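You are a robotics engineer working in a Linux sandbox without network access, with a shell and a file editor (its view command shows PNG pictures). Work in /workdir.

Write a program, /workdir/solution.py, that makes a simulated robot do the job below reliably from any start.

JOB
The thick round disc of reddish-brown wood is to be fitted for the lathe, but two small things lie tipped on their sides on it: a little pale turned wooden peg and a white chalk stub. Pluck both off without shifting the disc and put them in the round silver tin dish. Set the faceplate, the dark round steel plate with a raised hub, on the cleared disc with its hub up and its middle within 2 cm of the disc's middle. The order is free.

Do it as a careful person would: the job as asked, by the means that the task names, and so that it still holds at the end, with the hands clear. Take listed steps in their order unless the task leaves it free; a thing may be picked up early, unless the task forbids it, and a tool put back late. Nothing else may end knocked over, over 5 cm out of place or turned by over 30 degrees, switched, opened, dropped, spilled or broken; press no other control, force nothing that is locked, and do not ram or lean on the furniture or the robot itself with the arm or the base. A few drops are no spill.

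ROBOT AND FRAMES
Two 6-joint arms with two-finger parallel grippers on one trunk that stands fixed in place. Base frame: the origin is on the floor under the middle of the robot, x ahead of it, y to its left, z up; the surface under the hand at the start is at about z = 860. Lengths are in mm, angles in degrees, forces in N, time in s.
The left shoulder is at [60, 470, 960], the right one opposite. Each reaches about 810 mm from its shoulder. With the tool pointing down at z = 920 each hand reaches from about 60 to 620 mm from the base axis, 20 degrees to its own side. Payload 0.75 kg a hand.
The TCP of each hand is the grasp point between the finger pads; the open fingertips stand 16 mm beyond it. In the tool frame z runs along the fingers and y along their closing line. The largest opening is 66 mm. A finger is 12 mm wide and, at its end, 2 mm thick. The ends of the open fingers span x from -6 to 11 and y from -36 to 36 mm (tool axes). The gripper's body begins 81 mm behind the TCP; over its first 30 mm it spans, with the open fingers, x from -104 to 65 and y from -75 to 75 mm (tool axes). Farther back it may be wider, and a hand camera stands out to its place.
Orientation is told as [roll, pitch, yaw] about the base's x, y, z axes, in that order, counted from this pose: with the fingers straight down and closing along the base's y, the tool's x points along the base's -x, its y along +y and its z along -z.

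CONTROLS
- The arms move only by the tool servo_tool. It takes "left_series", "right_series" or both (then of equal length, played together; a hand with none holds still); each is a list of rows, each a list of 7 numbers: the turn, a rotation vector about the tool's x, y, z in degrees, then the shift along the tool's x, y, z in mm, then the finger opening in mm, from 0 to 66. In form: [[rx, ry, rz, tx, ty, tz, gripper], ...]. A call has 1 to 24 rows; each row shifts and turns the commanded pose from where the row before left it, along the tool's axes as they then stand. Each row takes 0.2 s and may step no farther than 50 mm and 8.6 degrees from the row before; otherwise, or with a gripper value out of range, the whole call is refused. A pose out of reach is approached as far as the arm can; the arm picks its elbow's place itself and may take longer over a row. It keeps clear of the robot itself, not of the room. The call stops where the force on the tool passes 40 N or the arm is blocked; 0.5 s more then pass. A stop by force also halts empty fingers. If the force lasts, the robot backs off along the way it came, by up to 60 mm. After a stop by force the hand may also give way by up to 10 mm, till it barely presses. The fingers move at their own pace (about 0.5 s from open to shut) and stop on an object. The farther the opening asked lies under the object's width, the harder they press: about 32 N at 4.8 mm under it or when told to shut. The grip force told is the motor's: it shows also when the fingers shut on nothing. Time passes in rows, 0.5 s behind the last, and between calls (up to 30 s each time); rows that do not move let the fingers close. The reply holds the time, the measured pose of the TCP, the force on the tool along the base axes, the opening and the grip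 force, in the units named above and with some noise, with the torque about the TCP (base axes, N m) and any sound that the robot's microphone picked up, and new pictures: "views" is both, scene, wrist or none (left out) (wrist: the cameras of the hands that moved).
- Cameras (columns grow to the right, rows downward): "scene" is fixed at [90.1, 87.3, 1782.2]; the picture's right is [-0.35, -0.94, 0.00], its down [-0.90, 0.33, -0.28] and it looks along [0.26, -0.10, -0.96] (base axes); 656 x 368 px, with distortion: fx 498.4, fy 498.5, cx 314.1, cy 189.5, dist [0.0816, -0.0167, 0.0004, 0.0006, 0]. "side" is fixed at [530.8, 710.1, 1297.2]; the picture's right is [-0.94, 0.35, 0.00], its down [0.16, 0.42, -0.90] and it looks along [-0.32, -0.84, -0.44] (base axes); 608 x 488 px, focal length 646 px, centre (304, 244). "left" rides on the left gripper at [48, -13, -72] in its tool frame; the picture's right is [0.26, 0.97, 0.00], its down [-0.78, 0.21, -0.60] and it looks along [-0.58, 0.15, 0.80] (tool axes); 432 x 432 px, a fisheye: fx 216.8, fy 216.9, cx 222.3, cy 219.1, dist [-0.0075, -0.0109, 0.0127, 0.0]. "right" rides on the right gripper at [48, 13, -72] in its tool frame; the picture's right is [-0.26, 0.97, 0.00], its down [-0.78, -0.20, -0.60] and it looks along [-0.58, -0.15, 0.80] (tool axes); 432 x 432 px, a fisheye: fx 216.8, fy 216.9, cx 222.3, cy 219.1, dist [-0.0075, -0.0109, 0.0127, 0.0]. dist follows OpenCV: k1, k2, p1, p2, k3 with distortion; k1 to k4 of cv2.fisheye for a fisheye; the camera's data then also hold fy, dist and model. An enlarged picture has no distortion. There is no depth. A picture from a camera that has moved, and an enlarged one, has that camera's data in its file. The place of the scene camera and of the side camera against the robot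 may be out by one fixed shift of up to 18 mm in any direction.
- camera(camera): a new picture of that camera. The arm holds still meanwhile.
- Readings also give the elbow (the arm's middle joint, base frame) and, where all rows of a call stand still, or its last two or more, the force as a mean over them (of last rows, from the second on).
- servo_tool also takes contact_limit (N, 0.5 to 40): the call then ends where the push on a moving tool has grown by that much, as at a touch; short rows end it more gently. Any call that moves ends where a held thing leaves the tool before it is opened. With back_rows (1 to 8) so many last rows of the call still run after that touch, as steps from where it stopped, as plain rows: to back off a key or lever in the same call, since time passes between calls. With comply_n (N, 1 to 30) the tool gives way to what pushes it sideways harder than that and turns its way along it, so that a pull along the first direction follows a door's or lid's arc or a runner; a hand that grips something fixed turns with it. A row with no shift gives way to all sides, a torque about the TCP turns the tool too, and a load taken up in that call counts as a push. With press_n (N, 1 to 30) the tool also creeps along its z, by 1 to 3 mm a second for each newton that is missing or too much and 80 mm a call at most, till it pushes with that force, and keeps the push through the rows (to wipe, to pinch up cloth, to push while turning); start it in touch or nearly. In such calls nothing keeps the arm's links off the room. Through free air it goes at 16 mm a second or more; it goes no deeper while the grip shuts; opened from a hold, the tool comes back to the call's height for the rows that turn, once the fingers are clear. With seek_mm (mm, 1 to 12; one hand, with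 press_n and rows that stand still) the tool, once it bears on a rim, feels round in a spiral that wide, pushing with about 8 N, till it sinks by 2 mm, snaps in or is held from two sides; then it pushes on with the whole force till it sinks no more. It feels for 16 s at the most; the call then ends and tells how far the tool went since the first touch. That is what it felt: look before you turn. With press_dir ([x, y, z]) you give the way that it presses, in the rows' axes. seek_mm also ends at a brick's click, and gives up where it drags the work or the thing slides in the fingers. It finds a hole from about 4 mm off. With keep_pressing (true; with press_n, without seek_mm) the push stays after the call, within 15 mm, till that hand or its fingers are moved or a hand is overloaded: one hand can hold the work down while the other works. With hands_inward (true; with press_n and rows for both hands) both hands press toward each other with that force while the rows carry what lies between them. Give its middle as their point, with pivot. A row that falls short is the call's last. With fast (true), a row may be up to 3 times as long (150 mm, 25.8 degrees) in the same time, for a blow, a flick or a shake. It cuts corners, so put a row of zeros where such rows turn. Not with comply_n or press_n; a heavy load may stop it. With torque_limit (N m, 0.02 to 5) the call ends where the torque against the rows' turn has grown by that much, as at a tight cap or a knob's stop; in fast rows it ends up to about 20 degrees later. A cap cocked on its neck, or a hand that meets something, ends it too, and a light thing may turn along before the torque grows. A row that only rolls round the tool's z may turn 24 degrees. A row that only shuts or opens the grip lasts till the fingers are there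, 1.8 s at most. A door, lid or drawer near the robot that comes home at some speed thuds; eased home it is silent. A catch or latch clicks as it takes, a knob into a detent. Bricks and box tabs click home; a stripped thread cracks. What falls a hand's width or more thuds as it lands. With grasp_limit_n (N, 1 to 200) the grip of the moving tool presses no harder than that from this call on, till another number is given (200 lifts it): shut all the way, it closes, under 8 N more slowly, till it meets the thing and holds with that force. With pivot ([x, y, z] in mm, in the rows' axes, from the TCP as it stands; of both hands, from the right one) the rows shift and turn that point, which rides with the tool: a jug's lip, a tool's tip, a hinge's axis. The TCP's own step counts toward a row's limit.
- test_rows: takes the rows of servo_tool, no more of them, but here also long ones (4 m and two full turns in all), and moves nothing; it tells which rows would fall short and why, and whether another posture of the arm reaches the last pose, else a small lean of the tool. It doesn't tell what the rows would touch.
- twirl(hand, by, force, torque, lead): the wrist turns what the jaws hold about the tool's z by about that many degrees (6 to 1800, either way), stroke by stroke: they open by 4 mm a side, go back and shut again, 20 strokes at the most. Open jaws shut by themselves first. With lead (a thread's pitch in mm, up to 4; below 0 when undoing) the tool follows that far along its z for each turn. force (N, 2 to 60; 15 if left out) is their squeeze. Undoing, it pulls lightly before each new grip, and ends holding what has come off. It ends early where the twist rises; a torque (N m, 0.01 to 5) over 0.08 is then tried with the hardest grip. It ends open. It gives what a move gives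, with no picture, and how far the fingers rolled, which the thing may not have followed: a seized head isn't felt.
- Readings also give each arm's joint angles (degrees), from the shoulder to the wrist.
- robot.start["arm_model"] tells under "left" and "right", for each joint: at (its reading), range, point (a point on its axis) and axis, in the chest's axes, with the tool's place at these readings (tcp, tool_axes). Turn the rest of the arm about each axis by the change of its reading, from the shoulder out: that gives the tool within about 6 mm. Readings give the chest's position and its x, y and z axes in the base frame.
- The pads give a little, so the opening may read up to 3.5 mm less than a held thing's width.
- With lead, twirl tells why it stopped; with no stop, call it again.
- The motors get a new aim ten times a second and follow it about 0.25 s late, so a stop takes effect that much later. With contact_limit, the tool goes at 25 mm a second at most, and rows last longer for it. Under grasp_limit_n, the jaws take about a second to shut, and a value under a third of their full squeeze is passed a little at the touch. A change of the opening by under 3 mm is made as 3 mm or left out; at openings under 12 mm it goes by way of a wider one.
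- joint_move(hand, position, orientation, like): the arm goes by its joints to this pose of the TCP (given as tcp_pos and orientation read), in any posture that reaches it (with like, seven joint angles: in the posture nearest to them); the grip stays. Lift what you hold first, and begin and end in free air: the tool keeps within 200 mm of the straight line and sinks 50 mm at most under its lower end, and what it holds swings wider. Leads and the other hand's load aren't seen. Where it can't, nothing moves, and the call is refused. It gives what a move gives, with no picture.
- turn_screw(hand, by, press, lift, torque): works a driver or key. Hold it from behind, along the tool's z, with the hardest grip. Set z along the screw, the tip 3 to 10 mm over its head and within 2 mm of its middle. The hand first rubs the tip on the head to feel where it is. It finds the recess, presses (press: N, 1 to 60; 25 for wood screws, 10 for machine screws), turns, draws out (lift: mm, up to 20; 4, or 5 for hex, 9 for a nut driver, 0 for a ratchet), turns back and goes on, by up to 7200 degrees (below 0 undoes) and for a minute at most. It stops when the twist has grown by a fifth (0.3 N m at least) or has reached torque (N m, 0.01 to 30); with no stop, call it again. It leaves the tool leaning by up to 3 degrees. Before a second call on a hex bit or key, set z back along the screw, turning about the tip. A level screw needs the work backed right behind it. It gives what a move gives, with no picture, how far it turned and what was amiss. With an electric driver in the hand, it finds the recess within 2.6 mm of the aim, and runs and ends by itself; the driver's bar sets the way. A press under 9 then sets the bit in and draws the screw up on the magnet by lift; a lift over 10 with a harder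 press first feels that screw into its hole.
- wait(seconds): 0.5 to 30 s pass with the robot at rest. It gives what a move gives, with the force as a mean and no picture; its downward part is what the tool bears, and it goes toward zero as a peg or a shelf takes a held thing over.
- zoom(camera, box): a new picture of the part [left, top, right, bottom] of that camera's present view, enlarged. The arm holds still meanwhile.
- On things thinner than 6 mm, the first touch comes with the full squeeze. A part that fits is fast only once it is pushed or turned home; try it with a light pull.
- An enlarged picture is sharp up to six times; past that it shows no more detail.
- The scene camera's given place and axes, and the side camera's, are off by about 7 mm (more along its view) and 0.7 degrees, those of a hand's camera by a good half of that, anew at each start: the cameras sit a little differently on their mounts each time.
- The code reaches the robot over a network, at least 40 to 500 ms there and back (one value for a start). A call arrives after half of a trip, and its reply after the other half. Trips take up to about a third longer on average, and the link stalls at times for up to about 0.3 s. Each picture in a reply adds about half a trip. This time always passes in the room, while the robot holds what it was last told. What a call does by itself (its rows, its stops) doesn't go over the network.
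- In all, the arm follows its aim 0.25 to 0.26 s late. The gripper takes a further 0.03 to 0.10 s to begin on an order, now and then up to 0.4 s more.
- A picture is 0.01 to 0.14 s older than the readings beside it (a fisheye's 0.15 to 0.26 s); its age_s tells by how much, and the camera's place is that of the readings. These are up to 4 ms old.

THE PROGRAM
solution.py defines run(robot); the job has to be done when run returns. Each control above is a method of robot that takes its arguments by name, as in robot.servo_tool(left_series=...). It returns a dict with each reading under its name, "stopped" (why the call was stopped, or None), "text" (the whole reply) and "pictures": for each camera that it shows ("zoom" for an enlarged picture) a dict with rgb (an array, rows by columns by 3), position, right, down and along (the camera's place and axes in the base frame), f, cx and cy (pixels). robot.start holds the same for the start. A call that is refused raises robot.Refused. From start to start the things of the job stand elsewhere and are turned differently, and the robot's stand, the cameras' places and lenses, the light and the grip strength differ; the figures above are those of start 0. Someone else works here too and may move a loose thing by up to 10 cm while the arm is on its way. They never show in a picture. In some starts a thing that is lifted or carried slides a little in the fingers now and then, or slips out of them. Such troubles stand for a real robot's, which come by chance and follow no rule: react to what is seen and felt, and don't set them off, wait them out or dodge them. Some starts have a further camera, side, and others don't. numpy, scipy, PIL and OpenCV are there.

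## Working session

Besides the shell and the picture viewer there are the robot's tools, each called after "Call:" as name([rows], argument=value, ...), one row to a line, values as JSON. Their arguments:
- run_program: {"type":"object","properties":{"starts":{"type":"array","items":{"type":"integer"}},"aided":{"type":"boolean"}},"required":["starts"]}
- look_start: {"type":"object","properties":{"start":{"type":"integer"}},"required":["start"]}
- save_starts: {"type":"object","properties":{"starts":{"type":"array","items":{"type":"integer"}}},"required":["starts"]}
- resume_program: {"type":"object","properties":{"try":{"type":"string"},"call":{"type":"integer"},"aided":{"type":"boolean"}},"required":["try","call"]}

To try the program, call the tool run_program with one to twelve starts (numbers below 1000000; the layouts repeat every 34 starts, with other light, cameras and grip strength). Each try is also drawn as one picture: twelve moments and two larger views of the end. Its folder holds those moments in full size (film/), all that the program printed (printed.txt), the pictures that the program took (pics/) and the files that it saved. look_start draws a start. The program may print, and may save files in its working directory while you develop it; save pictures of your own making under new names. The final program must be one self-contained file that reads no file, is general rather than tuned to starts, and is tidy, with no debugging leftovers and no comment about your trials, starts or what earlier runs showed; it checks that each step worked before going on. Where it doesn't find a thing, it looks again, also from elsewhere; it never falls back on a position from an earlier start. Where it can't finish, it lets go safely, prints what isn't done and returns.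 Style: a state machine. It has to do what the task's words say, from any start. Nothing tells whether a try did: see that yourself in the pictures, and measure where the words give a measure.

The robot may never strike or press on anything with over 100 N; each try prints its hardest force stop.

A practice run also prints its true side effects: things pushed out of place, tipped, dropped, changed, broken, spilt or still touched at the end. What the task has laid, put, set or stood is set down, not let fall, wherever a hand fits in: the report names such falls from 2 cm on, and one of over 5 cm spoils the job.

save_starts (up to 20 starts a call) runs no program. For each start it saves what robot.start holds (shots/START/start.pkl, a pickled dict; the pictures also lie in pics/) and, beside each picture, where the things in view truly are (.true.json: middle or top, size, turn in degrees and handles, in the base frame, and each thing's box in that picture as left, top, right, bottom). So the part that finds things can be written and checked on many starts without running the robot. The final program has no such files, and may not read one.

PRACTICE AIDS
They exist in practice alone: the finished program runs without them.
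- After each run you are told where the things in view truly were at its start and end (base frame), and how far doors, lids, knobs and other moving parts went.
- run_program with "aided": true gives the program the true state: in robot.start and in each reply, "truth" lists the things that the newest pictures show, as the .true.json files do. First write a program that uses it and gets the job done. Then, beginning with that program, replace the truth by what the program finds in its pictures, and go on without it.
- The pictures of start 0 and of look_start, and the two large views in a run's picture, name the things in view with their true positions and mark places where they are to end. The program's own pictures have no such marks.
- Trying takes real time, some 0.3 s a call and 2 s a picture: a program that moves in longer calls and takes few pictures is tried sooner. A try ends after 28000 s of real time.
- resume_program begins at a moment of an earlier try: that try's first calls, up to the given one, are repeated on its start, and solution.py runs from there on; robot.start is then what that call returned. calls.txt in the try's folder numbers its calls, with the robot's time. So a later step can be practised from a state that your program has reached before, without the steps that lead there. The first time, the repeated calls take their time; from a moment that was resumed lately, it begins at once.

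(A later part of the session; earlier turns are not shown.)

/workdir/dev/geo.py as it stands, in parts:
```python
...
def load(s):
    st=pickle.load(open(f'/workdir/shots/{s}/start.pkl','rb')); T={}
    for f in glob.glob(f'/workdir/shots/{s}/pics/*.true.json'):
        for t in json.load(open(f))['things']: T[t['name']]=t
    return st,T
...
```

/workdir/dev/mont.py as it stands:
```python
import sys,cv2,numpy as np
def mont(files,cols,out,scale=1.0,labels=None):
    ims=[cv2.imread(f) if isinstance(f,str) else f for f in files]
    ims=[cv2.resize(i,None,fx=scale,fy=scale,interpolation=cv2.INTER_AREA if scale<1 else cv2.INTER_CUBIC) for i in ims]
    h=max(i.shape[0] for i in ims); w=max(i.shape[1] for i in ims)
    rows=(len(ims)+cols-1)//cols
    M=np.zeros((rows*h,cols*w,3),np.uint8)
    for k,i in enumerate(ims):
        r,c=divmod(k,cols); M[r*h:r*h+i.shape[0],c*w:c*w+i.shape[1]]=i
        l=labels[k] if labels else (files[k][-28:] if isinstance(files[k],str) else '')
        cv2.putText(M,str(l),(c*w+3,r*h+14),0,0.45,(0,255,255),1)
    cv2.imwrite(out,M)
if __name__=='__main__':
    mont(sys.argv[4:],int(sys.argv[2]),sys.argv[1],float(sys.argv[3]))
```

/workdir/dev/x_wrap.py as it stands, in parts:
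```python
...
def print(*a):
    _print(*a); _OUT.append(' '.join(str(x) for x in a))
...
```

Call:
run_program(starts=[1,2,3,4,5,6,7,8,9,10,11,12], aided=true)

```text
start 1: the program ran to its end; ended at 78 s after 53 calls; force stops 0; side effects: maple peg is still touched; picture: runs/011_start1/film.png
truly, at the start (base frame, mm): small turned peg middle [450.0, -1.0, 922.0], turned -90.0 degrees; tin dish middle [393.0, -237.0, 878.0], turned -162.0 degrees; chalk stub middle [385.0, 0.0, 920.0], turned -90.0 degrees; lathe faceplate middle [498.0, 136.0, 874.0], turned 103.0 degrees; cherry bowl blank middle [420.0, 0.0, 885.0], turned -90.0 degrees; maple blank middle [650.0, -80.0, 880.0], turned 2.0 degrees; cherry blank middle [655.0, -155.0, 880.0], turned -3.0 degrees
truly, at the end (base frame, mm): small turned peg middle [401.0, -246.0, 903.0], turned -95.0 degrees; tin dish middle [393.0, -237.0, 878.0], turned -162.0 degrees; chalk stub middle [383.0, -239.0, 874.0], turned -88.0 degrees; lathe faceplate middle [498.0, 136.0, 874.0], turned 103.0 degrees; cherry bowl blank middle [420.0, 0.0, 885.0], turned -90.0 degrees; pencil middle [650.0, -230.0, 864.0], turned -5.0 degrees; sliding caliper middle [614.0, -380.0, 863.0], turned 90.0 degrees; cherry blank middle [655.0, -155.0, 880.0], turned -3.0 degrees; maple blank middle [650.0, -80.0, 880.0], turned 2.0 degrees; caliper slider middle [605.0, -441.0, 864.0], slid to -0.0 (shut 0.0, open 120.0); half-inch copper pipe middle [665.0, -395.0, 868.0], turned -89.0 degrees; lathe switch middle [588.0, 441.0, 965.0], turned to -16.0 degrees (shut -16.0, open 16.0); speed dial middle [582.0, 394.0, 967.0], turned to 0.0 degrees (shut 0.0, open 270.0); steel awl shaft middle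 [719.0, -370.0, 862.0], turned 0.0 degrees; copper ferrule middle [770.0, -260.0, 867.0], turned -90.0 degrees; steel awl shaft middle [770.0, -370.0, 862.0], turned -175.0 degrees
truly, parts that move: caliper slider slides from 0 (shut) to 120 (open) mm: -0 at the start, -0 to -0 on the way, -0 at the end; tailstock slides from 0 (shut) to 200 (open) mm: 0 at the start, 0 to 0 on the way, 0 at the end; lathe switch turns from -16 (shut) to 16 (open) degrees: -16 at the start, -16 to -16 on the way, -16 at the end; speed dial turns from 0 (shut) to 270 (open) degrees: 0 at the start, 0 to 0 on the way, 0 at the end; tailstock screw handwheel turns from 0 (shut) to 360 (open) degrees: -0 at the start, -0 to -0 on the way, -0 at the end; tool rest base lever turns from 0 (shut) to 60 (open) degrees: -0 at the start, -0 to -0 on the way, -0 at the end; tool rest post lever turns from 0 (shut) to 70 (open) degrees: 0 at the start, 0 to 0 on the way, 0 at the end
grasp err [ 2.1 -0.9  0.8]
put err [-1.1 -0.2 -0.2]
grasp err [-0.8 -1.9 -2.8]
lower: stopped in row 2 (right hand): the force on the tool changed by as much as was asked; the commanded pose now lies on the row's line, as far along as the tool got
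Not done: ['peg', 'faceplate']

start 2: the program ran to its end; ended at 83 s after 57 calls; force stops 0; side effects: none; picture: runs/011_start2/film.png
truly, at the start (base frame, mm): small turned peg middle [400.0, -51.0, 922.0], turned -90.0 degrees; tin dish middle [368.0, -205.0, 878.0], turned -111.0 degrees; chalk stub middle [335.0, -50.0, 920.0], turned -90.0 degrees; lathe faceplate middle [265.0, 223.0, 874.0], turned -17.0 degrees; cherry bowl blank middle [370.0, -50.0, 885.0], turned -90.0 degrees; maple blank middle [600.0, -130.0, 880.0], turned 2.0 degrees; cherry blank middle [605.0, -205.0, 880.0], turned -3.0 degrees; pencil middle [600.0, -280.0, 864.0], turned -5.0 degrees; sliding caliper middle [564.0, -430.0, 863.0], turned 90.0 degrees; spindle gouge middle [711.0, 87.0, 877.0], turned -1.0 degrees
truly, at the end (base frame, mm): small turned peg middle [369.0, -212.0, 888.0], turned -97.0 degrees; tin dish middle [364.0, -205.0, 878.0], turned -111.0 degrees; chalk stub middle [346.0, -207.0, 874.0], turned -90.0 degrees; lathe faceplate middle [265.0, 223.0, 874.0], turned -17.0 degrees; cherry bowl blank middle [370.0, -50.0, 885.0], turned -90.0 degrees; cherry blank middle [605.0, -205.0, 880.0], turned -3.0 degrees; maple blank middle [600.0, -130.0, 880.0], turned 2.0 degrees; pencil middle [600.0, -280.0, 864.0], turned -5.0 degrees; speed dial middle [532.0, 344.0, 967.0], turned to 0.0 degrees (shut 0.0, open 270.0); sliding caliper middle [564.0, -430.0, 863.0], turned 90.0 degrees; tool rest base lever middle [554.0, 689.0, 1000.0], turned to -0.0 degrees (shut 0.0, open 60.0); clump of shavings before the tailstock middle [558.0, 528.0, 869.0], turned -90.0 degrees; half-inch copper pipe middle [615.0, -445.0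, 868.0], turned -89.0 degrees; caliper slider middle [556.0, -491.0, 864.0], slid to -0.0 (shut 0.0, open 120.0); tailstock screw handwheel middle [649.0, 460.0, 1129.0], turned to -0.0 degrees (shut 0.0, open 360.0); copper ferrule middle [720.0, -310.0, 867.0], turned -90.0 degrees
truly, parts that move: caliper slider slides from 0 (shut) to 120 (open) mm: -0 at the start, -0 to -0 on the way, -0 at the end; tool rest base lever turns from 0 (shut) to 60 (open) degrees: -0 at the start, -0 to -0 on the way, -0 at the end; tailstock screw handwheel turns from 0 (shut) to 360 (open) degrees: -0 at the start, -0 to -0 on the way, -0 at the end; tailstock slides from 0 (shut) to 200 (open) mm: 0 at the start, 0 to 0 on the way, 0 at the end; lathe switch turns from -16 (shut) to 16 (open) degrees: -16 at the start, -16 to -16 on the way, -16 at the end; speed dial turns from 0 (shut) to 270 (open) degrees: 0 at the start, 0 to 0 on the way, 0 at the end; tool rest post lever turns from 0 (shut) to 70 (open) degrees: 0 at the start, 0 to 0 on the way, 0 at the end; tool rest turns from -60 (shut) to 60 (open) degrees: -0 at the start, -0 to -0 on the way, -0 at the end
grasp err [1.7 0.1 0.9]
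put err [ 0.1 -0.1  0.1]
grasp err [-2.4 -2.  -3.1]
put err [ 0.4 -0.5 -0.9]
release: the dish is not where it was expected
Not done: ['faceplate']

start 3: the program ran to its end; ended at 31 s after 19 calls; force stops 0; side effects: none; picture: runs/011_start3/film.png
truly, at the start (base frame, mm): small turned peg middle [400.0, 99.0, 922.0], turned -90.0 degrees; tin dish middle [378.0, -211.0, 878.0], turned 79.0 degrees; chalk stub middle [335.0, 100.0, 920.0], turned -90.0 degrees; lathe faceplate middle [442.0, 382.0, 874.0], turned 18.0 degrees; cherry bowl blank middle [370.0, 100.0, 885.0], turned -90.0 degrees; maple blank middle [600.0, 20.0, 880.0], turned 2.0 degrees; cherry blank middle [605.0, -55.0, 880.0], turned -3.0 degrees; pencil middle [600.0, -130.0, 864.0], turned -5.0 degrees; speed dial middle [532.0, 494.0, 967.0], turned to 0.0 degrees (shut 0.0, open 270.0)
truly, at the end (base frame, mm): small turned peg middle [400.0, 99.0, 922.0], turned -90.0 degrees; tin dish middle [378.0, -211.0, 878.0], turned 79.0 degrees; chalk stub middle [335.0, 100.0, 920.0], turned -90.0 degrees; lathe faceplate middle [442.0, 382.0, 874.0], turned 18.0 degrees; cherry bowl blank middle [370.0, 100.0, 885.0], turned -90.0 degrees; speed dial middle [532.0, 494.0, 967.0], turned to 0.0 degrees (shut 0.0, open 270.0); maple blank middle [600.0, 20.0, 880.0], turned 2.0 degrees; lathe switch middle [538.0, 541.0, 965.0], turned to -16.0 degrees (shut -16.0, open 16.0); cherry blank middle [605.0, -55.0, 880.0], turned -3.0 degrees; pencil middle [600.0, -130.0, 864.0], turned -5.0 degrees; parting tool middle [711.0, 169.0, 877.0], turned 1.0 degrees; spindle gouge middle [711.0, 237.0, 877.0], turned -1.0 degrees; tailstock screw handwheel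 middle [650.0, 610.0, 1129.0], turned to -0.0 degrees (shut 0.0, open 360.0); clump of shavings before the tailstock middle [558.0, 678.0, 869.0], turned -90.0 degrees; round-nose scraper middle [711.0, 101.0, 877.0], turned -2.0 degrees; tailstock middle [655.0, 716.0, 1068.0], slid to 0.0 (shut 0.0, open 200.0)
truly, parts that move: speed dial turns from 0 (shut) to 270 (open) degrees: 0 at the start, 0 to 0 on the way, 0 at the end; caliper slider slides from 0 (shut) to 120 (open) mm: -0 at the start, -0 to -0 on the way, -0 at the end; lathe switch turns from -16 (shut) to 16 (open) degrees: -16 at the start, -16 to -16 on the way, -16 at the end; tailstock screw handwheel turns from 0 (shut) to 360 (open) degrees: -0 at the start, -0 to -0 on the way, -0 at the end; tailstock slides from 0 (shut) to 200 (open) mm: 0 at the start, 0 to 0 on the way, 0 at the end; tool rest post lever turns from 0 (shut) to 70 (open) degrees: 0 at the start, 0 to 0 on the way, 0 at the end
reach: stopped in row 3 (right hand): the force on the tool changed by as much as was asked; the commanded pose now lies on the row's line, as far along as the tool got
Not done: ['chalk', 'peg', 'faceplate']

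start 4: the program ran to its end; ended at 29 s after 19 calls; force stops 0; side effects: none; picture: runs/011_start4/film.png
truly, at the start (base frame, mm): small turned peg middle [450.0, -1.0, 922.0], turned -90.0 degrees; tin dish middle [342.0, -234.0, 878.0], turned -139.0 degrees; chalk stub middle [385.0, 0.0, 920.0], turned -90.0 degrees; lathe faceplate middle [342.0, 289.0, 874.0], turned 126.0 degrees; cherry bowl blank middle [420.0, 0.0, 885.0], turned -90.0 degrees; speed dial middle [582.0, 394.0, 967.0], turned to 0.0 degrees (shut 0.0, open 270.0); lathe switch middle [587.0, 442.0, 965.0], turned to -16.0 degrees (shut -16.0, open 16.0); maple blank middle [650.0, -80.0, 880.0], turned 2.0 degrees; cherry blank middle [655.0, -155.0, 880.0], turned -3.0 degrees
truly, at the end (base frame, mm): small turned peg middle [450.0, -1.0, 922.0], turned -90.0 degrees; tin dish middle [342.0, -234.0, 878.0], turned -139.0 degrees; chalk stub middle [385.0, 0.0, 920.0], turned -90.0 degrees; lathe faceplate middle [342.0, 289.0, 874.0], turned 126.0 degrees; cherry bowl blank middle [420.0, 0.0, 885.0], turned -90.0 degrees; maple blank middle [650.0, -80.0, 880.0], turned 2.0 degrees; cherry blank middle [655.0, -155.0, 880.0], turned -3.0 degrees; lathe switch middle [587.0, 442.0, 965.0], turned to -16.0 degrees (shut -16.0, open 16.0); speed dial middle [582.0, 394.0, 967.0], turned to 0.0 degrees (shut 0.0, open 270.0); pencil middle [650.0, -230.0, 864.0], turned -5.0 degrees; spindle gouge middle [761.0, 137.0, 877.0], turned -1.0 degrees; parting tool middle [761.0, 69.0, 877.0], turned 1.0 degrees; round-nose scraper middle [761.0, 1.0, 877.0], turned -2.0 degrees; clump of shavings before the tailstock middle [608.0, 578.0, 869.0], turned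 -90.0 degrees; tool rest base lever middle [604.0, 739.0, 1000.0], turned to -0.0 degrees (shut 0.0, open 60.0); tailstock screw handwheel middle [699.0, 510.0, 1129.0], turned to -0.0 degrees (shut 0.0, open 360.0)
truly, parts that move: speed dial turns from 0 (shut) to 270 (open) degrees: 0 at the start, 0 to 0 on the way, 0 at the end; lathe switch turns from -16 (shut) to 16 (open) degrees: -16 at the start, -16 to -16 on the way, -16 at the end; caliper slider slides from 0 (shut) to 120 (open) mm: -0 at the start, -0 to -0 on the way, -0 at the end; tool rest base lever turns from 0 (shut) to 60 (open) degrees: -0 at the start, -0 to -0 on the way, -0 at the end; tailstock screw handwheel turns from 0 (shut) to 360 (open) degrees: -0 at the start, -0 to -0 on the way, -0 at the end; tailstock slides from 0 (shut) to 200 (open) mm: 0 at the start, 0 to 0 on the way, 0 at the end
reach: stopped in row 3 (right hand): the force on the tool changed by as much as was asked; the commanded pose now lies on the row's line, as far along as the tool got
Not done: ['chalk', 'peg', 'faceplate']

start 5: the program ran to its end; ended at 138 s after 81 calls; force stops 0; side effects: none; picture: runs/011_start5/film.png
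truly, at the start (base frame, mm): small turned peg middle [400.0, -1.0, 922.0], turned -90.0 degrees; tin dish middle [378.0, -167.0, 878.0], turned -176.0 degrees; chalk stub middle [335.0, 0.0, 920.0], turned -90.0 degrees; lathe faceplate middle [290.0, 306.0, 874.0], turned -108.0 degrees; cherry bowl blank middle [370.0, 0.0, 885.0], turned -90.0 degrees; maple blank middle [600.0, -80.0, 880.0], turned 2.0 degrees; cherry blank middle [605.0, -155.0, 880.0], turned -3.0 degrees; pencil middle [600.0, -230.0, 864.0], turned -5.0 degrees
truly, at the end (base frame, mm): small turned peg middle [379.0, -173.0, 888.0], turned -109.0 degrees; tin dish middle [376.0, -166.0, 878.0], turned -175.0 degrees; chalk stub middle [359.0, -167.0, 874.0], turned -89.0 degrees; lathe faceplate middle [371.0, 1.0, 924.0], turned -156.0 degrees; cherry bowl blank middle [371.0, 0.0, 885.0], turned -90.0 degrees; caliper slider middle [556.0, -441.0, 864.0], slid to -0.0 (shut 0.0, open 120.0); sliding caliper middle [564.0, -380.0, 863.0], turned 90.0 degrees; half-inch copper pipe middle [615.0, -395.0, 868.0], turned -89.0 degrees
truly, parts that move: caliper slider slides from 0 (shut) to 120 (open) mm: -0 at the start, -0 to -0 on the way, -0 at the end; tailstock screw handwheel turns from 0 (shut) to 360 (open) degrees: -0 at the start, -0 to -0 on the way, -0 at the end; tool rest base lever turns from 0 (shut) to 60 (open) degrees: -0 at the start, -0 to -0 on the way, -0 at the end; lathe switch turns from -16 (shut) to 16 (open) degrees: -16 at the start, -16 to -16 on the way, -16 at the end; speed dial turns from 0 (shut) to 270 (open) degrees: 0 at the start, 0 to 0 on the way, 0 at the end; tailstock slides from 0 (shut) to 200 (open) mm: 0 at the start, 0 to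 0 on the way, 0 at the end; tool rest post lever turns from 0 (shut) to 70 (open) degrees: 0 at the start, 0 to 0 on the way, 0 at the end
grasp err [1.1 0.6 2.3]
put err [-0.5 -0.9 -0.5]
grasp err [-0.1  0.1  0.3]
put err [ 1.1  1.1 -2. ]
grasp err [-1.1 -0.5  0.3]
put err [-0.1 -0.2  0.4]

start 6: the program ran to its end; ended at 66 s after 43 calls; force stops 0; side effects: none; picture: runs/011_start6/film.png
truly, at the start (base frame, mm): small turned peg middle [450.0, -51.0, 922.0], turned -90.0 degrees; tin dish middle [395.0, -286.0, 878.0], turned 110.0 degrees; chalk stub middle [385.0, -50.0, 920.0], turned -90.0 degrees; lathe faceplate middle [487.0, 167.0, 874.0], turned -143.0 degrees; cherry bowl blank middle [420.0, -50.0, 885.0], turned -90.0 degrees; maple blank middle [650.0, -130.0, 880.0], turned 2.0 degrees; cherry blank middle [655.0, -205.0, 880.0], turned -3.0 degrees; pencil middle [650.0, -280.0, 864.0], turned -5.0 degrees; speed dial middle [582.0, 344.0, 967.0], turned to 0.0 degrees (shut 0.0, open 270.0)
truly, at the end (base frame, mm): small turned peg middle [450.0, -51.0, 923.0], turned -90.0 degrees; tin dish middle [394.0, -286.0, 878.0], turned 110.0 degrees; chalk stub middle [383.0, -287.0, 874.0], turned -90.0 degrees; lathe faceplate middle [487.0, 167.0, 874.0], turned -143.0 degrees; cherry bowl blank middle [421.0, -50.0, 885.0], turned -90.0 degrees; maple blank middle [650.0, -130.0, 880.0], turned 2.0 degrees; cherry blank middle [655.0, -205.0, 880.0], turned -3.0 degrees; parting tool middle [761.0, 19.0, 877.0], turned 1.0 degrees; pencil middle [650.0, -280.0, 864.0], turned -5.0 degrees; spindle gouge middle [761.0, 87.0, 877.0], turned -1.0 degrees; round-nose scraper middle [760.0, -49.0, 877.0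], turned -2.0 degrees; lathe switch middle [588.0, 391.0, 965.0], turned to -16.0 degrees (shut -16.0, open 16.0); speed dial middle [582.0, 344.0, 967.0], turned to 0.0 degrees (shut 0.0, open 270.0); tool rest base lever middle [604.0, 689.0, 1000.0], turned to -0.0 degrees (shut 0.0, open 60.0); roughing gouge middle [761.0, 155.0, 877.0], turned 2.0 degrees; clump of shavings before the tailstock middle [608.0, 528.0, 869.0], turned -90.0 degrees
truly, parts that move: speed dial turns from 0 (shut) to 270 (open) degrees: 0 at the start, 0 to 0 on the way, 0 at the end; caliper slider slides from 0 (shut) to 120 (open) mm: -0 at the start, -0 to -0 on the way, -0 at the end; lathe switch turns from -16 (shut) to 16 (open) degrees: -16 at the start, -16 to -16 on the way, -16 at the end; tool rest base lever turns from 0 (shut) to 60 (open) degrees: -0 at the start, -0 to -0 on the way, -0 at the end; tool rest post lever turns from 0 (shut) to 70 (open) degrees: 0 at the start, 0 to 0 on the way, 0 at the end; tool rest post slides from 0 (shut) to 22 (open) mm: -0 at the start, -0 to -0 on the way, -0 at the end; tool rest turns from -60 (shut) to 60 (open) degrees: -0 at the start, -0 to -0 on the way, -0 at the end; tailstock screw handwheel turns from 0 (shut) to 360 (open) degrees: -0 at the start, -0 to -0 on the way, -0 at the end
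grasp err [0.2 0.3 0.3]
put err [ 0.6 -0.9  0.6]
reach: stopped in row 4 (right hand): the force on the tool changed by as much as was asked; the commanded pose now lies on the row's line, as far along as the tool got
Not done: ['peg', 'faceplate']

start 7: the program ran to its end; ended at 106 s after 57 calls; force stops 0; side effects: none; picture: runs/011_start7/film.png
truly, at the start (base frame, mm): small turned peg middle [400.0, 49.0, 922.0], turned -90.0 degrees; tin dish middle [410.0, -110.0, 878.0], turned 151.0 degrees; chalk stub middle [335.0, 50.0, 920.0], turned -90.0 degrees; lathe faceplate middle [289.0, 332.0, 874.0], turned 146.0 degrees; cherry bowl blank middle [370.0, 50.0, 885.0], turned -90.0 degrees; speed dial middle [532.0, 444.0, 967.0], turned to 0.0 degrees (shut 0.0, open 270.0); maple blank middle [600.0, -30.0, 880.0], turned 2.0 degrees; cherry blank middle [605.0, -105.0, 880.0], turned -3.0 degrees; spindle gouge middle [711.0, 187.0, 877.0], turned -1.0 degrees; pencil middle [600.0, -180.0, 864.0], turned -5.0 degrees; roughing gouge middle [711.0, 255.0, 877.0], turned 2.0 degrees; parting tool middle [711.0, 119.0, 877.0], turned 1.0 degrees; tailstock screw handwheel middle [650.0, 560.0, 1129.0], turned to -0.0 degrees (shut 0.0, open 360.0)
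truly, at the end (base frame, mm): small turned peg middle [415.0, -118.0, 888.0], turned -107.0 degrees; tin dish middle [410.0, -110.0, 878.0], turned 151.0 degrees; chalk stub middle [393.0, -117.0, 874.0], turned -96.0 degrees; lathe faceplate middle [289.0, 332.0, 874.0], turned 146.0 degrees; cherry bowl blank middle [370.0, 50.0, 885.0], turned -90.0 degrees; cherry blank middle [605.0, -105.0, 880.0], turned -3.0 degrees; pencil middle [600.0, -180.0, 864.0], turned -5.0 degrees; maple blank middle [600.0, -30.0, 880.0], turned 2.0 degrees; speed dial middle [532.0, 444.0, 967.0], turned to 0.0 degrees (shut 0.0, open 270.0); lathe switch middle [538.0, 491.0, 965.0], turned to -16.0 degrees (shut -16.0, open 16.0); sliding caliper middle [564.0, -330.0, 863.0], turned 90.0 degrees; half-inch copper pipe middle [615.0, -345.0, 868.0], turned -89.0 degrees; caliper slider middle [555.0, -391.0, 864.0], slid to -0.0 (shut 0.0, open 120.0); copper ferrule middle [720.0, -210.0, 867.0], turned -90.0 degrees; steel awl shaft middle [669.0, -320.0, 862.0], turned 0.0 degrees; copper ferrule middle [760.0, -110.0, 933.0], turned -90.0 degrees
truly, parts that move: speed dial turns from 0 (shut) to 270 (open) degrees: 0 at the start, 0 to 0 on the way, 0 at the end; tailstock screw handwheel turns from 0 (shut) to 360 (open) degrees: -0 at the start, -0 to -0 on the way, -0 at the end; caliper slider slides from 0 (shut) to 120 (open) mm: -0 at the start, -0 to -0 on the way, -0 at the end; tool rest base lever turns from 0 (shut) to 60 (open) degrees: -0 at the start, -0 to -0 on the way, -0 at the end; tailstock slides from 0 (shut) to 200 (open) mm: 0 at the start, 0 to 0 on the way, 0 at the end; lathe switch turns from -16 (shut) to 16 (open) degrees: -16 at the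 start, -16 to -16 on the way, -16 at the end; tool rest post lever turns from 0 (shut) to 70 (open) degrees: 0 at the start, 0 to 0 on the way, 0 at the end
grasp err [ 1.  -0.7  0.6]
put err [ 0.6  0.4 -4.7]
grasp err [ 0.7 -1.1 -2.1]
put err [ 2.2  2.6 -9.6]
release: the dish is not where it was expected
Not done: ['faceplate']

start 8: the program ran to its end; ended at 103 s after 63 calls; force stops 0; side effects: none; picture: runs/011_start8/film.png
truly, at the start (base frame, mm): small turned peg middle [400.0, -1.0, 922.0], turned -90.0 degrees; tin dish middle [423.0, -276.0, 878.0], turned 147.0 degrees; chalk stub middle [335.0, 0.0, 920.0], turned -90.0 degrees; lathe faceplate middle [419.0, 299.0, 874.0], turned -179.0 degrees; cherry bowl blank middle [370.0, 0.0, 885.0], turned -90.0 degrees; maple blank middle [600.0, -80.0, 880.0], turned 2.0 degrees; cherry blank middle [605.0, -155.0, 880.0], turned -3.0 degrees; pencil middle [600.0, -230.0, 864.0], turned -5.0 degrees; speed dial middle [532.0, 394.0, 967.0], turned to 0.0 degrees (shut 0.0, open 270.0); lathe switch middle [537.0, 442.0, 965.0], turned to -16.0 degrees (shut -16.0, open 16.0)
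truly, at the end (base frame, mm): small turned peg middle [429.0, -283.0, 888.0], turned -95.0 degrees; tin dish middle [423.0, -276.0, 878.0], turned 147.0 degrees; chalk stub middle [407.0, -278.0, 874.0], turned -86.0 degrees; lathe faceplate middle [484.0, 365.0, 874.0], turned 172.0 degrees; cherry bowl blank middle [370.0, 0.0, 885.0], turned -90.0 degrees; speed dial middle [532.0, 394.0, 967.0], turned to 0.0 degrees (shut 0.0, open 270.0); lathe switch middle [537.0, 442.0, 965.0], turned to -16.0 degrees (shut -16.0, open 16.0); clump of shavings before the tailstock middle [558.0, 578.0, 869.0], turned -90.0 degrees; spindle gouge middle [711.0, 137.0, 877.0], turned -1.0 degrees; caliper slider middle [556.0, -441.0, 864.0], slid to -0.0 (shut 0.0, open 120.0); roughing gouge middle [711.0, 205.0, 877.0], turned 2.0 degrees; sliding caliper middle [564.0, -380.0, 863.0], turned 90.0 degrees; tailstock screw handwheel middle [649.0, 510.0, 1129.0], turned to -0.0 degrees (shut 0.0, open 360.0); parting tool middle [711.0, 69.0, 877.0], turned 1.0 degrees; half-inch copper pipe middle [615.0, -395.0, 868.0], turned -89.0 degrees; tailstock middle [655.0, 617.0, 1068.0], slid to 0.0 (shut 0.0, open 200.0)
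truly, parts that move: speed dial turns from 0 (shut) to 270 (open) degrees: 0 at the start, 0 to 0 on the way, 0 at the end; lathe switch turns from -16 (shut) to 16 (open) degrees: -16 at the start, -16 to -16 on the way, -16 at the end; caliper slider slides from 0 (shut) to 120 (open) mm: -0 at the start, -0 to -0 on the way, -0 at the end; tailstock screw handwheel turns from 0 (shut) to 360 (open) degrees: -0 at the start, -0 to -0 on the way, -0 at the end; tool rest base lever turns from 0 (shut) to 60 (open) degrees: -0 at the start, -0 to -0 on the way, -0 at the end; tailstock slides from 0 (shut) to 200 (open) mm: 0 at the start, 0 to 0 on the way, 0 at the end; tool rest base slides from 0 (shut) to 30 (open) mm: 0 at the start, 0 to 0 on the way, 0 at the end; tool rest post lever turns from 0 (shut) to 70 (open) degrees: 0 at the start, 0 to 0 on the way, 0 at the end
grasp err [ 0.6 -0.6 -1.6]
put err [-0.3  0.2  0.2]
grasp err [ 0.5 -1.9  0.1]
put err [ 0.6 -0.6 -3.2]
reach: the faceplate has moved
Not done: ['faceplate']

start 9: the program ran to its end; ended at 135 s after 82 calls; force stops 0; side effects: none; picture: runs/011_start9/film.png
truly, at the start (base frame, mm): small turned peg middle [400.0, -1.0, 922.0], turned -90.0 degrees; tin dish middle [321.0, -155.0, 878.0], turned 118.0 degrees; chalk stub middle [335.0, 0.0, 920.0], turned -90.0 degrees; lathe faceplate middle [370.0, 229.0, 874.0], turned -3.0 degrees; cherry bowl blank middle [370.0, 0.0, 885.0], turned -90.0 degrees; speed dial middle [532.0, 394.0, 967.0], turned to 0.0 degrees (shut 0.0, open 270.0); lathe switch middle [538.0, 441.0, 965.0], turned to -16.0 degrees (shut -16.0, open 16.0); maple blank middle [600.0, -80.0, 880.0], turned 2.0 degrees; cherry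 blank middle [605.0, -155.0, 880.0], turned -3.0 degrees; pencil middle [600.0, -230.0, 864.0], turned -5.0 degrees; spindle gouge middle [711.0, 137.0, 877.0], turned -1.0 degrees
truly, at the end (base frame, mm): small turned peg middle [328.0, -161.0, 888.0], turned -92.0 degrees; tin dish middle [321.0, -155.0, 878.0], turned 118.0 degrees; chalk stub middle [306.0, -157.0, 874.0], turned -84.0 degrees; lathe faceplate middle [371.0, 1.0, 924.0], turned -47.0 degrees; cherry bowl blank middle [370.0, 0.0, 885.0], turned -90.0 degrees; lathe switch middle [538.0, 441.0, 965.0], turned to -16.0 degrees (shut -16.0, open 16.0); speed dial middle [532.0, 394.0, 967.0], turned to 0.0 degrees (shut 0.0, open 270.0); caliper slider middle [555.0, -441.0, 864.0], slid to -0.0 (shut 0.0, open 120.0); sliding caliper middle [564.0, -380.0, 863.0], turned 90.0 degrees; half-inch copper pipe middle [615.0, -395.0, 868.0], turned -89.0 degrees
truly, parts that move: speed dial turns from 0 (shut) to 270 (open) degrees: 0 at the start, 0 to 0 on the way, 0 at the end; lathe switch turns from -16 (shut) to 16 (open) degrees: -16 at the start, -16 to -16 on the way, -16 at the end; caliper slider slides from 0 (shut) to 120 (open) mm: -0 at the start, -0 to -0 on the way, -0 at the end; tailstock screw handwheel turns from 0 (shut) to 360 (open) degrees: -0 at the start, -0 to -0 on the way, -0 at the end; tool rest base lever turns from 0 (shut) to 60 (open) degrees: -0 at the start, -0 to -0 on the way, -0 at the end; tool rest post lever turns from 0 (shut) to 70 (open) degrees: 0 at the start, 0 to 0 on the way, 0 at the end; tailstock slides from 0 (shut) to 200 (open) mm: 0 at the start, 0 to 0 on the way, 0 at the end; tool rest turns from -60 (shut) to 60 (open) degrees: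 -0 at the start, -0 to -0 on the way, -0 at the end
grasp err [ 2.1 -1.   1.6]
put err [-0.2 -0.2  0.3]
grasp err [-0.4 -1.   0.5]
put err [ 0.3  0.1 -5.5]
grasp err [-0.8  0.6  1.3]
put err [-0.7 -0.9  0.5]

start 10: the program ran to its end; ended at 76 s after 50 calls; force stops 0; side effects: maple peg is still touched; picture: runs/011_start10/film.png
truly, at the start (base frame, mm): small turned peg middle [400.0, 49.0, 922.0], turned -90.0 degrees; tin dish middle [288.0, -137.0, 878.0], turned -165.0 degrees; chalk stub middle [335.0, 50.0, 920.0], turned -90.0 degrees; lathe faceplate middle [334.0, 365.0, 874.0], turned 163.0 degrees; cherry bowl blank middle [370.0, 50.0, 885.0], turned -90.0 degrees; speed dial middle [532.0, 444.0, 967.0], turned to 0.0 degrees (shut 0.0, open 270.0); lathe switch middle [538.0, 491.0, 965.0], turned to -16.0 degrees (shut -16.0, open 16.0); maple blank middle [600.0, -30.0, 880.0], turned 2.0 degrees; cherry blank middle [605.0, -105.0, 880.0], turned -3.0 degrees; pencil middle [600.0, -180.0, 864.0], turned -5.0 degrees; spindle gouge middle [711.0, 187.0, 877.0], turned -1.0 degrees; tailstock screw handwheel middle [650.0, 560.0, 1129.0], turned to -0.0 degrees (shut 0.0, open 360.0); sliding caliper middle [564.0, -330.0, 863.0], turned 90.0 degrees
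truly, at the end (base frame, mm): small turned peg middle [298.0, -144.0, 936.0], turned -92.0 degrees; tin dish middle [288.0, -137.0, 878.0], turned -165.0 degrees; chalk stub middle [277.0, -138.0, 874.0], turned -87.0 degrees; lathe faceplate middle [334.0, 365.0, 874.0], turned 163.0 degrees; cherry bowl blank middle [370.0, 50.0, 885.0], turned -90.0 degrees; lathe switch middle [538.0, 491.0, 965.0], turned to -16.0 degrees (shut -16.0, open 16.0); speed dial middle [532.0, 444.0, 967.0], turned to 0.0 degrees (shut 0.0, open 270.0); pencil middle [600.0, -180.0, 864.0], turned -5.0 degrees; cherry blank middle [605.0, -105.0, 880.0], turned -3.0 degrees; maple blank middle [600.0, -30.0, 880.0], turned 2.0 degrees; sliding caliper middle [564.0, -330.0, 863.0], turned 90.0 degrees; clump of shavings before the tailstock middle [558.0, 628.0, 869.0], turned -90.0 degrees; caliper slider middle [555.0, -391.0, 864.0], slid to -0.0 (shut 0.0, open 120.0); tailstock screw handwheel middle [650.0, 560.0, 1129.0], turned to -0.0 degrees (shut 0.0, open 360.0); half-inch copper pipe middle [615.0, -345.0, 868.0], turned -89.0 degrees; tool rest base lever middle [554.0, 789.0, 1000.0], turned to -0.0 degrees (shut 0.0, open 60.0)
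truly, parts that move: speed dial turns from 0 (shut) to 270 (open) degrees: 0 at the start, 0 to 0 on the way, 0 at the end; lathe switch turns from -16 (shut) to 16 (open) degrees: -16 at the start, -16 to -16 on the way, -16 at the end; tailstock screw handwheel turns from 0 (shut) to 360 (open) degrees: -0 at the start, -0 to -0 on the way, -0 at the end; caliper slider slides from 0 (shut) to 120 (open) mm: -0 at the start, -0 to -0 on the way, -0 at the end; tool rest base lever turns from 0 (shut) to 60 (open) degrees: -0 at the start, -0 to -0 on the way, -0 at the end; tailstock slides from 0 (shut) to 200 (open) mm: 0 at the start, 0 to 0 on the way, 0 at the end; tool rest post lever turns from 0 (shut) to 70 (open) degrees: 0 at the start, 0 to 0 on the way, 0 at the end
grasp err [-0.6 -0.4 -0.9]
put err [-0.3 -0.7 -0.7]
grasp err [-0.2 -0.9  0.6]
lower: the dish is not where it was expected
Not done: ['peg', 'faceplate']

start 11: the program ran to its end; ended at 26 s after 19 calls; force stops 0; side effects: none; picture: runs/011_start11/film.png
truly, at the start (base frame, mm): small turned peg middle [400.0, -1.0, 922.0], turned -90.0 degrees; tin dish middle [422.0, -162.0, 878.0], turned 15.0 degrees; chalk stub middle [335.0, 0.0, 920.0], turned -90.0 degrees; lathe faceplate middle [356.0, 284.0, 874.0], turned -62.0 degrees; cherry bowl blank middle [370.0, 0.0, 885.0], turned -90.0 degrees; maple blank middle [600.0, -80.0, 880.0], turned 2.0 degrees; cherry blank middle [605.0, -155.0, 880.0], turned -3.0 degrees; pencil middle [600.0, -230.0, 864.0], turned -5.0 degrees; lathe switch middle [538.0, 441.0, 965.0], turned to -16.0 degrees (shut -16.0, open 16.0)
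truly, at the end (base frame, mm): small turned peg middle [400.0, -1.0, 923.0], turned -90.0 degrees; tin dish middle [422.0, -162.0, 878.0], turned 15.0 degrees; chalk stub middle [335.0, 0.0, 920.0], turned -90.0 degrees; lathe faceplate middle [356.0, 284.0, 874.0], turned -62.0 degrees; cherry bowl blank middle [370.0, 0.0, 885.0], turned -90.0 degrees; maple blank middle [600.0, -80.0, 880.0], turned 2.0 degrees; lathe switch middle [538.0, 441.0, 965.0], turned to -16.0 degrees (shut -16.0, open 16.0); speed dial middle [532.0, 394.0, 967.0], turned to 0.0 degrees (shut 0.0, open 270.0); cherry blank middle [605.0, -155.0, 880.0], turned -3.0 degrees; pencil middle [600.0, -230.0, 864.0], turned -5.0 degrees; clump of shavings before the tailstock middle [558.0, 578.0, 869.0], turned -90.0 degrees; tool rest base lever middle [554.0, 739.0, 1000.0], turned to -0.0 degrees (shut 0.0, open 60.0); tailstock screw handwheel middle [650.0, 510.0, 1129.0], turned to -0.0 degrees (shut 0.0, open 360.0); spindle gouge middle [711.0, 137.0, 877.0], turned -1.0 degrees; parting tool middle [711.0, 69.0, 877.0], turned 1.0 degrees; tool rest post lever middle [587.0, 726.0, 1060.0], turned to 0.0 degrees (shut 0.0, open 70.0)
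truly, parts that move: lathe switch turns from -16 (shut) to 16 (open) degrees: -16 at the start, -16 to -16 on the way, -16 at the end; caliper slider slides from 0 (shut) to 120 (open) mm: -0 at the start, -0 to -0 on the way, -0 at the end; speed dial turns from 0 (shut) to 270 (open) degrees: 0 at the start, 0 to 0 on the way, 0 at the end; tailstock screw handwheel turns from 0 (shut) to 360 (open) degrees: -0 at the start, -0 to -0 on the way, -0 at the end; tool rest post lever turns from 0 (shut) to 70 (open) degrees: 0 at the start, 0 to 0 on the way, 0 at the end; tailstock slides from 0 (shut) to 200 (open) mm: 0 at the start, 0 to 0 on the way, 0 at the end; tool rest base lever turns from 0 (shut) to 60 (open) degrees: -0 at the start, -0 to -0 on the way, -0 at the end
reach: stopped in row 3 (right hand): the force on the tool changed by as much as was asked; the commanded pose now lies on the row's line, as far along as the tool got
Not done: ['chalk', 'peg', 'faceplate']

start 12: the program ran to its end; ended at 142 s after 82 calls; force stops 0; side effects: none; picture: runs/011_start12/film.png
truly, at the start (base frame, mm): small turned peg middle [400.0, -1.0, 922.0], turned -90.0 degrees; tin dish middle [286.0, -221.0, 878.0], turned -154.0 degrees; chalk stub middle [335.0, 0.0, 920.0], turned -90.0 degrees; lathe faceplate middle [383.0, 323.0, 874.0], turned 105.0 degrees; cherry bowl blank middle [370.0, 0.0, 885.0], turned -90.0 degrees; maple blank middle [600.0, -80.0, 880.0], turned 2.0 degrees; cherry blank middle [605.0, -155.0, 880.0], turned -3.0 degrees; pencil middle [600.0, -230.0, 864.0], turned -5.0 degrees; speed dial middle [532.0, 394.0, 967.0], turned to 0.0 degrees (shut 0.0, open 270.0)
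truly, at the end (base frame, mm): small turned peg middle [293.0, -229.0, 888.0], turned -97.0 degrees; tin dish middle [285.0, -221.0, 878.0], turned -155.0 degrees; chalk stub middle [272.0, -221.0, 874.0], turned -90.0 degrees; lathe faceplate middle [371.0, -1.0, 924.0], turned 58.0 degrees; cherry bowl blank middle [370.0, 0.0, 885.0], turned -90.0 degrees; lathe switch middle [538.0, 441.0, 965.0], turned to -16.0 degrees (shut -16.0, open 16.0); speed dial middle [532.0, 394.0, 967.0], turned to 0.0 degrees (shut 0.0, open 270.0); caliper slider middle [555.0, -441.0, 864.0], slid to -0.0 (shut 0.0, open 120.0); clump of shavings before the tailstock middle [558.0, 578.0, 869.0], turned -90.0 degrees; sliding caliper middle [564.0, -380.0, 863.0], turned 90.0 degrees; half-inch copper pipe middle [615.0, -395.0, 868.0], turned -89.0 degrees
truly, parts that move: speed dial turns from 0 (shut) to 270 (open) degrees: 0 at the start, 0 to 0 on the way, 0 at the end; caliper slider slides from 0 (shut) to 120 (open) mm: -0 at the start, -0 to -0 on the way, -0 at the end; lathe switch turns from -16 (shut) to 16 (open) degrees: -16 at the start, -16 to -16 on the way, -16 at the end; tool rest base lever turns from 0 (shut) to 60 (open) degrees: -0 at the start, -0 to -0 on the way, -0 at the end; tool rest post lever turns from 0 (shut) to 70 (open) degrees: 0 at the start, 0 to 0 on the way, 0 at the end; tailstock slides from 0 (shut) to 200 (open) mm: 0 at the start, 0 to 0 on the way, 0 at the end; tool rest turns from -60 (shut) to 60 (open) degrees: -0 at the start, -0 to -0 on the way, -0 at the end; tailstock screw handwheel turns from 0 (shut) to 360 (open) degrees: -0 at the start, -0 to -0 on the way, -0 at the end
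grasp err [ 0.1  0.1 -0.3]
put err [ 0.8  0.3 -0.5]
grasp err [-0.2  6.5  1.5]
put err [ 0.2 -0.8 -0.4]
grasp err [1.  0.7 0.6]
put err [-1.2  1.4  0.1]
```

```bash
cd /workdir; for s in 3 4 6 11 1; do echo == $s; grep -v "^grasp err\|^put err" runs/011_start$s/trace.txt | tail -9 | head -7 | cut -c1-150; done; python3 - <<'EOF'
import pickle,numpy as np
np.set_printoptions(suppress=True,precision=1)
for s in (3,4,6,11,1):
    L=pickle.load(open(f'/workdir/runs/011_start{s}/log.pkl','rb')); l=L[-1]
    P,R=l['stance']; low=min((P+R@[x,y,16.3])[2] for x in (-1.5,8.9) for y in (-25,25))
    print(s,P,'tips over disc',round(low-l['known']['disc'][0][2],1),'lean',round(np.degrees(np.arccos(-R[2,2]))), [ (t['name'],t['centre']) for t in l['truth'] if 'bowl' in t['name']])
EOF
grep -h TRUE runs/011_start*/trace.txt | grep -v "chalk\|peg"
```

```text
== 3
  12 see disc 0.97/0.92 [369.7 100.9 901.3] d [-0.3  0.9] bench 851.3 w 50.0 lv [4.1 3.6] az 0
  12 see chalk 0.91/0.91 [334.8  97.7 912.3] d [-0.2 -2.3] bench 851.3 w 50.0 lv [4.1 3.6] az 91
  14 see disc 0.98/0.82 [370.5 100.9 901.5] d [0.5 0.9] bench 851.5 w 50.0 lv [3.8 3.7] az 0
  14 see chalk 0.93/0.93 [335.4  96.9 912.6] d [ 0.4 -3.1] bench 851.5 w 50.0 lv [3.8 3.7] az 91
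  call 17 STOP stopped in row 3 (right hand): the force on the tool changed by as much as was asked; the commanded pose now lies on the row's line, as
reach: stopped in row 3 (right hand): the force on the tool changed by as much as was asked; the commanded pose now lies on the row's line, as far alo
[17] recover chalk right t=29 w=50.0
== 4
  12 see disc 0.98/0.88 [420.4  -1.7 911.5] d [ 0.4 -1.7] bench 861.5 w 50.0 lv [-0.5 -1. ] az 0
  12 see chalk 0.92/0.92 [385.7  -2.7 922.5] d [ 0.7 -2.7] bench 861.5 w 50.0 lv [-0.5 -1. ] az 89
  14 see disc 0.93/0.74 [420.2  -1.9 910.6] d [ 0.2 -1.9] bench 860.6 w 50.0 lv [-0.5 -0.6] az 0
  14 see chalk 0.90/0.90 [385.5  -2.9 921.7] d [ 0.5 -2.9] bench 860.6 w 50.0 lv [-0.5 -0.6] az 88
  call 17 STOP stopped in row 3 (right hand): the force on the tool changed by as much as was asked; the commanded pose now lies on the row's line, as
reach: stopped in row 3 (right hand): the force on the tool changed by as much as was asked; the commanded pose now lies on the row's line, as far alo
[17] recover chalk right t=28 w=50.0
== 6
  36 see disc 0.88/0.79 [424.4 -49.  914.2] d [3.4 1. ] bench 864.2 w 51.0 lv [-2.  -4.1] az 0
  36 see peg 0.90/0.90 [454.2 -50.8 926.6] d [4.2 0.2] bench 864.2 w 51.0 lv [-2.  -4.1] az 85
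  38 see disc 0.92/0.62 [423.2 -48.8 914. ] d [2.2 1.2] bench 864.0 w 51.0 lv [-1.9 -4.3] az 0
  38 see peg 0.84/0.84 [452.9 -51.3 926.7] d [ 2.9 -0.3] bench 864.0 w 51.0 lv [-1.9 -4.3] az 84
  call 41 STOP stopped in row 4 (right hand): the force on the tool changed by as much as was asked; the commanded pose now lies on the row's line, as
reach: stopped in row 4 (right hand): the force on the tool changed by as much as was asked; the commanded pose now lies on the row's line, as far alo
[41] recover peg right t=65 w=51.0
== 11
  12 see disc 0.97/0.88 [371.   -2.3 910.4] d [ 1.  -2.3] bench 860.4 w 49.9 lv [ 0.2 -0.8] az 0
  12 see chalk 0.92/0.92 [336.4  -4.2 921.3] d [ 1.4 -4.2] bench 860.4 w 49.9 lv [ 0.2 -0.8] az 90
  14 see disc 0.97/0.79 [371.   -2.2 910. ] d [ 1.  -2.2] bench 860.0 w 49.9 lv [ 0.4 -0.6] az 0
  14 see chalk 0.90/0.90 [336.3  -4.  921. ] d [ 1.3 -4. ] bench 860.0 w 49.9 lv [ 0.4 -0.6] az 89
  call 17 STOP stopped in row 3 (right hand): the force on the tool changed by as much as was asked; the commanded pose now lies on the row's line, as
reach: stopped in row 3 (right hand): the force on the tool changed by as much as was asked; the commanded pose now lies on the row's line, as far alo
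[17] recover chalk right t=25 w=49.9
== 1
[43] carry peg right t=66 w=23.5
  46 see dish 1.00/0.50 [ 394.5 -242.3  896.7] d [ 1.5 -5.3] bench 860.7 w 23.5 lv [1.9 0.7] az 0
[46] lower peg right t=71 w=23.5
  48 see dish 1.00/0.42 [ 394.8 -242.2  896.3] d [ 1.8 -5.2] bench 860.3 w 23.5 lv [1.7 0.4] az 0
  call 51 STOP stopped in row 2 (right hand): the force on the tool changed by as much as was asked; the commanded pose now lies on the row's line, as
lower: stopped in row 2 (right hand): the force on the tool changed by as much as was asked; the commanded pose now lies on the row's line, as far alo
[51] recover peg right t=77 w=23.5
3 [333.8  91.2 927.6] tips over disc 7.2 lean 27 [('cherry bowl blank', [370.0, 100.0, 885.0])]
4 [383.5  -4.3 929.7] tips over disc 0.8 lean 14 [('cherry bowl blank', [420.0, 0.0, 885.0])]
6 [451.9 -47.9 935.3] tips over disc 2.5 lean 27 [('cherry bowl blank', [421.0, -50.0, 885.0])]
11 [334.9  -6.1 928.8] tips over disc 0.6 lean 14 [('cherry bowl blank', [370.0, 0.0, 885.0])]
1 [ 403.8 -236.1  907.3] tips over disc -16.2 lean 3 [('cherry bowl blank', [420.0, 0.0, 885.0])]
  TRUE dish [ 367. -205.  878.] -> [ 364. -205.  878.] -111.0
  TRUE faceplate [419. 299. 874.] -> [423. 303. 874.] -179.0
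  TRUE faceplate [423. 303. 874.] -> [484. 365. 874.] 172.0
```

```bash
cd /workdir; tail -12 runs/011_start8/trace.txt | cut -c1-140; ls runs/011_start8/pics | tail -8; python3 - <<'EOF'
import sys,glob,pickle,cv2; sys.path.insert(0,'dev')
from mont import mont
ims=[]
L=pickle.load(open('runs/011_start8/log.pkl','rb'))
ims+=[l['pic']['rgb'][...,::-1].copy() for l in L[-3:]]
for s in (2,7,10):
    L=pickle.load(open(f'runs/011_start{s}/log.pkl','rb')); l=L[-2]; im=l['pic']['rgb'][...,::-1].copy(); im[l['usable']==0]//=2; ims.append(im)
mont(ims,3,'dev/m.png',1,labels=['']*9)
EOF
```

```text
  55 see dish 0.79/0.96 [ 421.9 -276.8  897.1] d [-1.1 -0.8] bench 861.1 w 65.4 lv [-1.2  2.7] az 0
[55] choose peg right t=89 w=65.4
[55] find faceplate right t=89 w=65.4
  59 see faceplate 0.80/0.96 [421.  297.7 866.3] d [ 2.  -1.3] bench 858.8 w 66.0 lv [-2.  -1.3] az 0
[59] reach faceplate left t=98 w=66.0
  TRUE faceplate [419. 299. 874.] -> [423. 303. 874.] -179.0
  TRUE faceplate [423. 303. 874.] -> [484. 365. 874.] 172.0
  61 see faceplate 0.77/0.82 [485.2 364.1 867.8] d [ 1.2 -0.9] bench 860.3 w 66.0 lv [-0.9 -0.6] az 0
reach: the faceplate has moved
[61] recover faceplate left t=102 w=66.0
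[61] give_up faceplate left t=102 w=66.0
Not done: ['faceplate']
075_left.json
075_left.png
078_left.json
078_left.png
079_left.json
079_left.png
080_scene.json
080_scene.png
```

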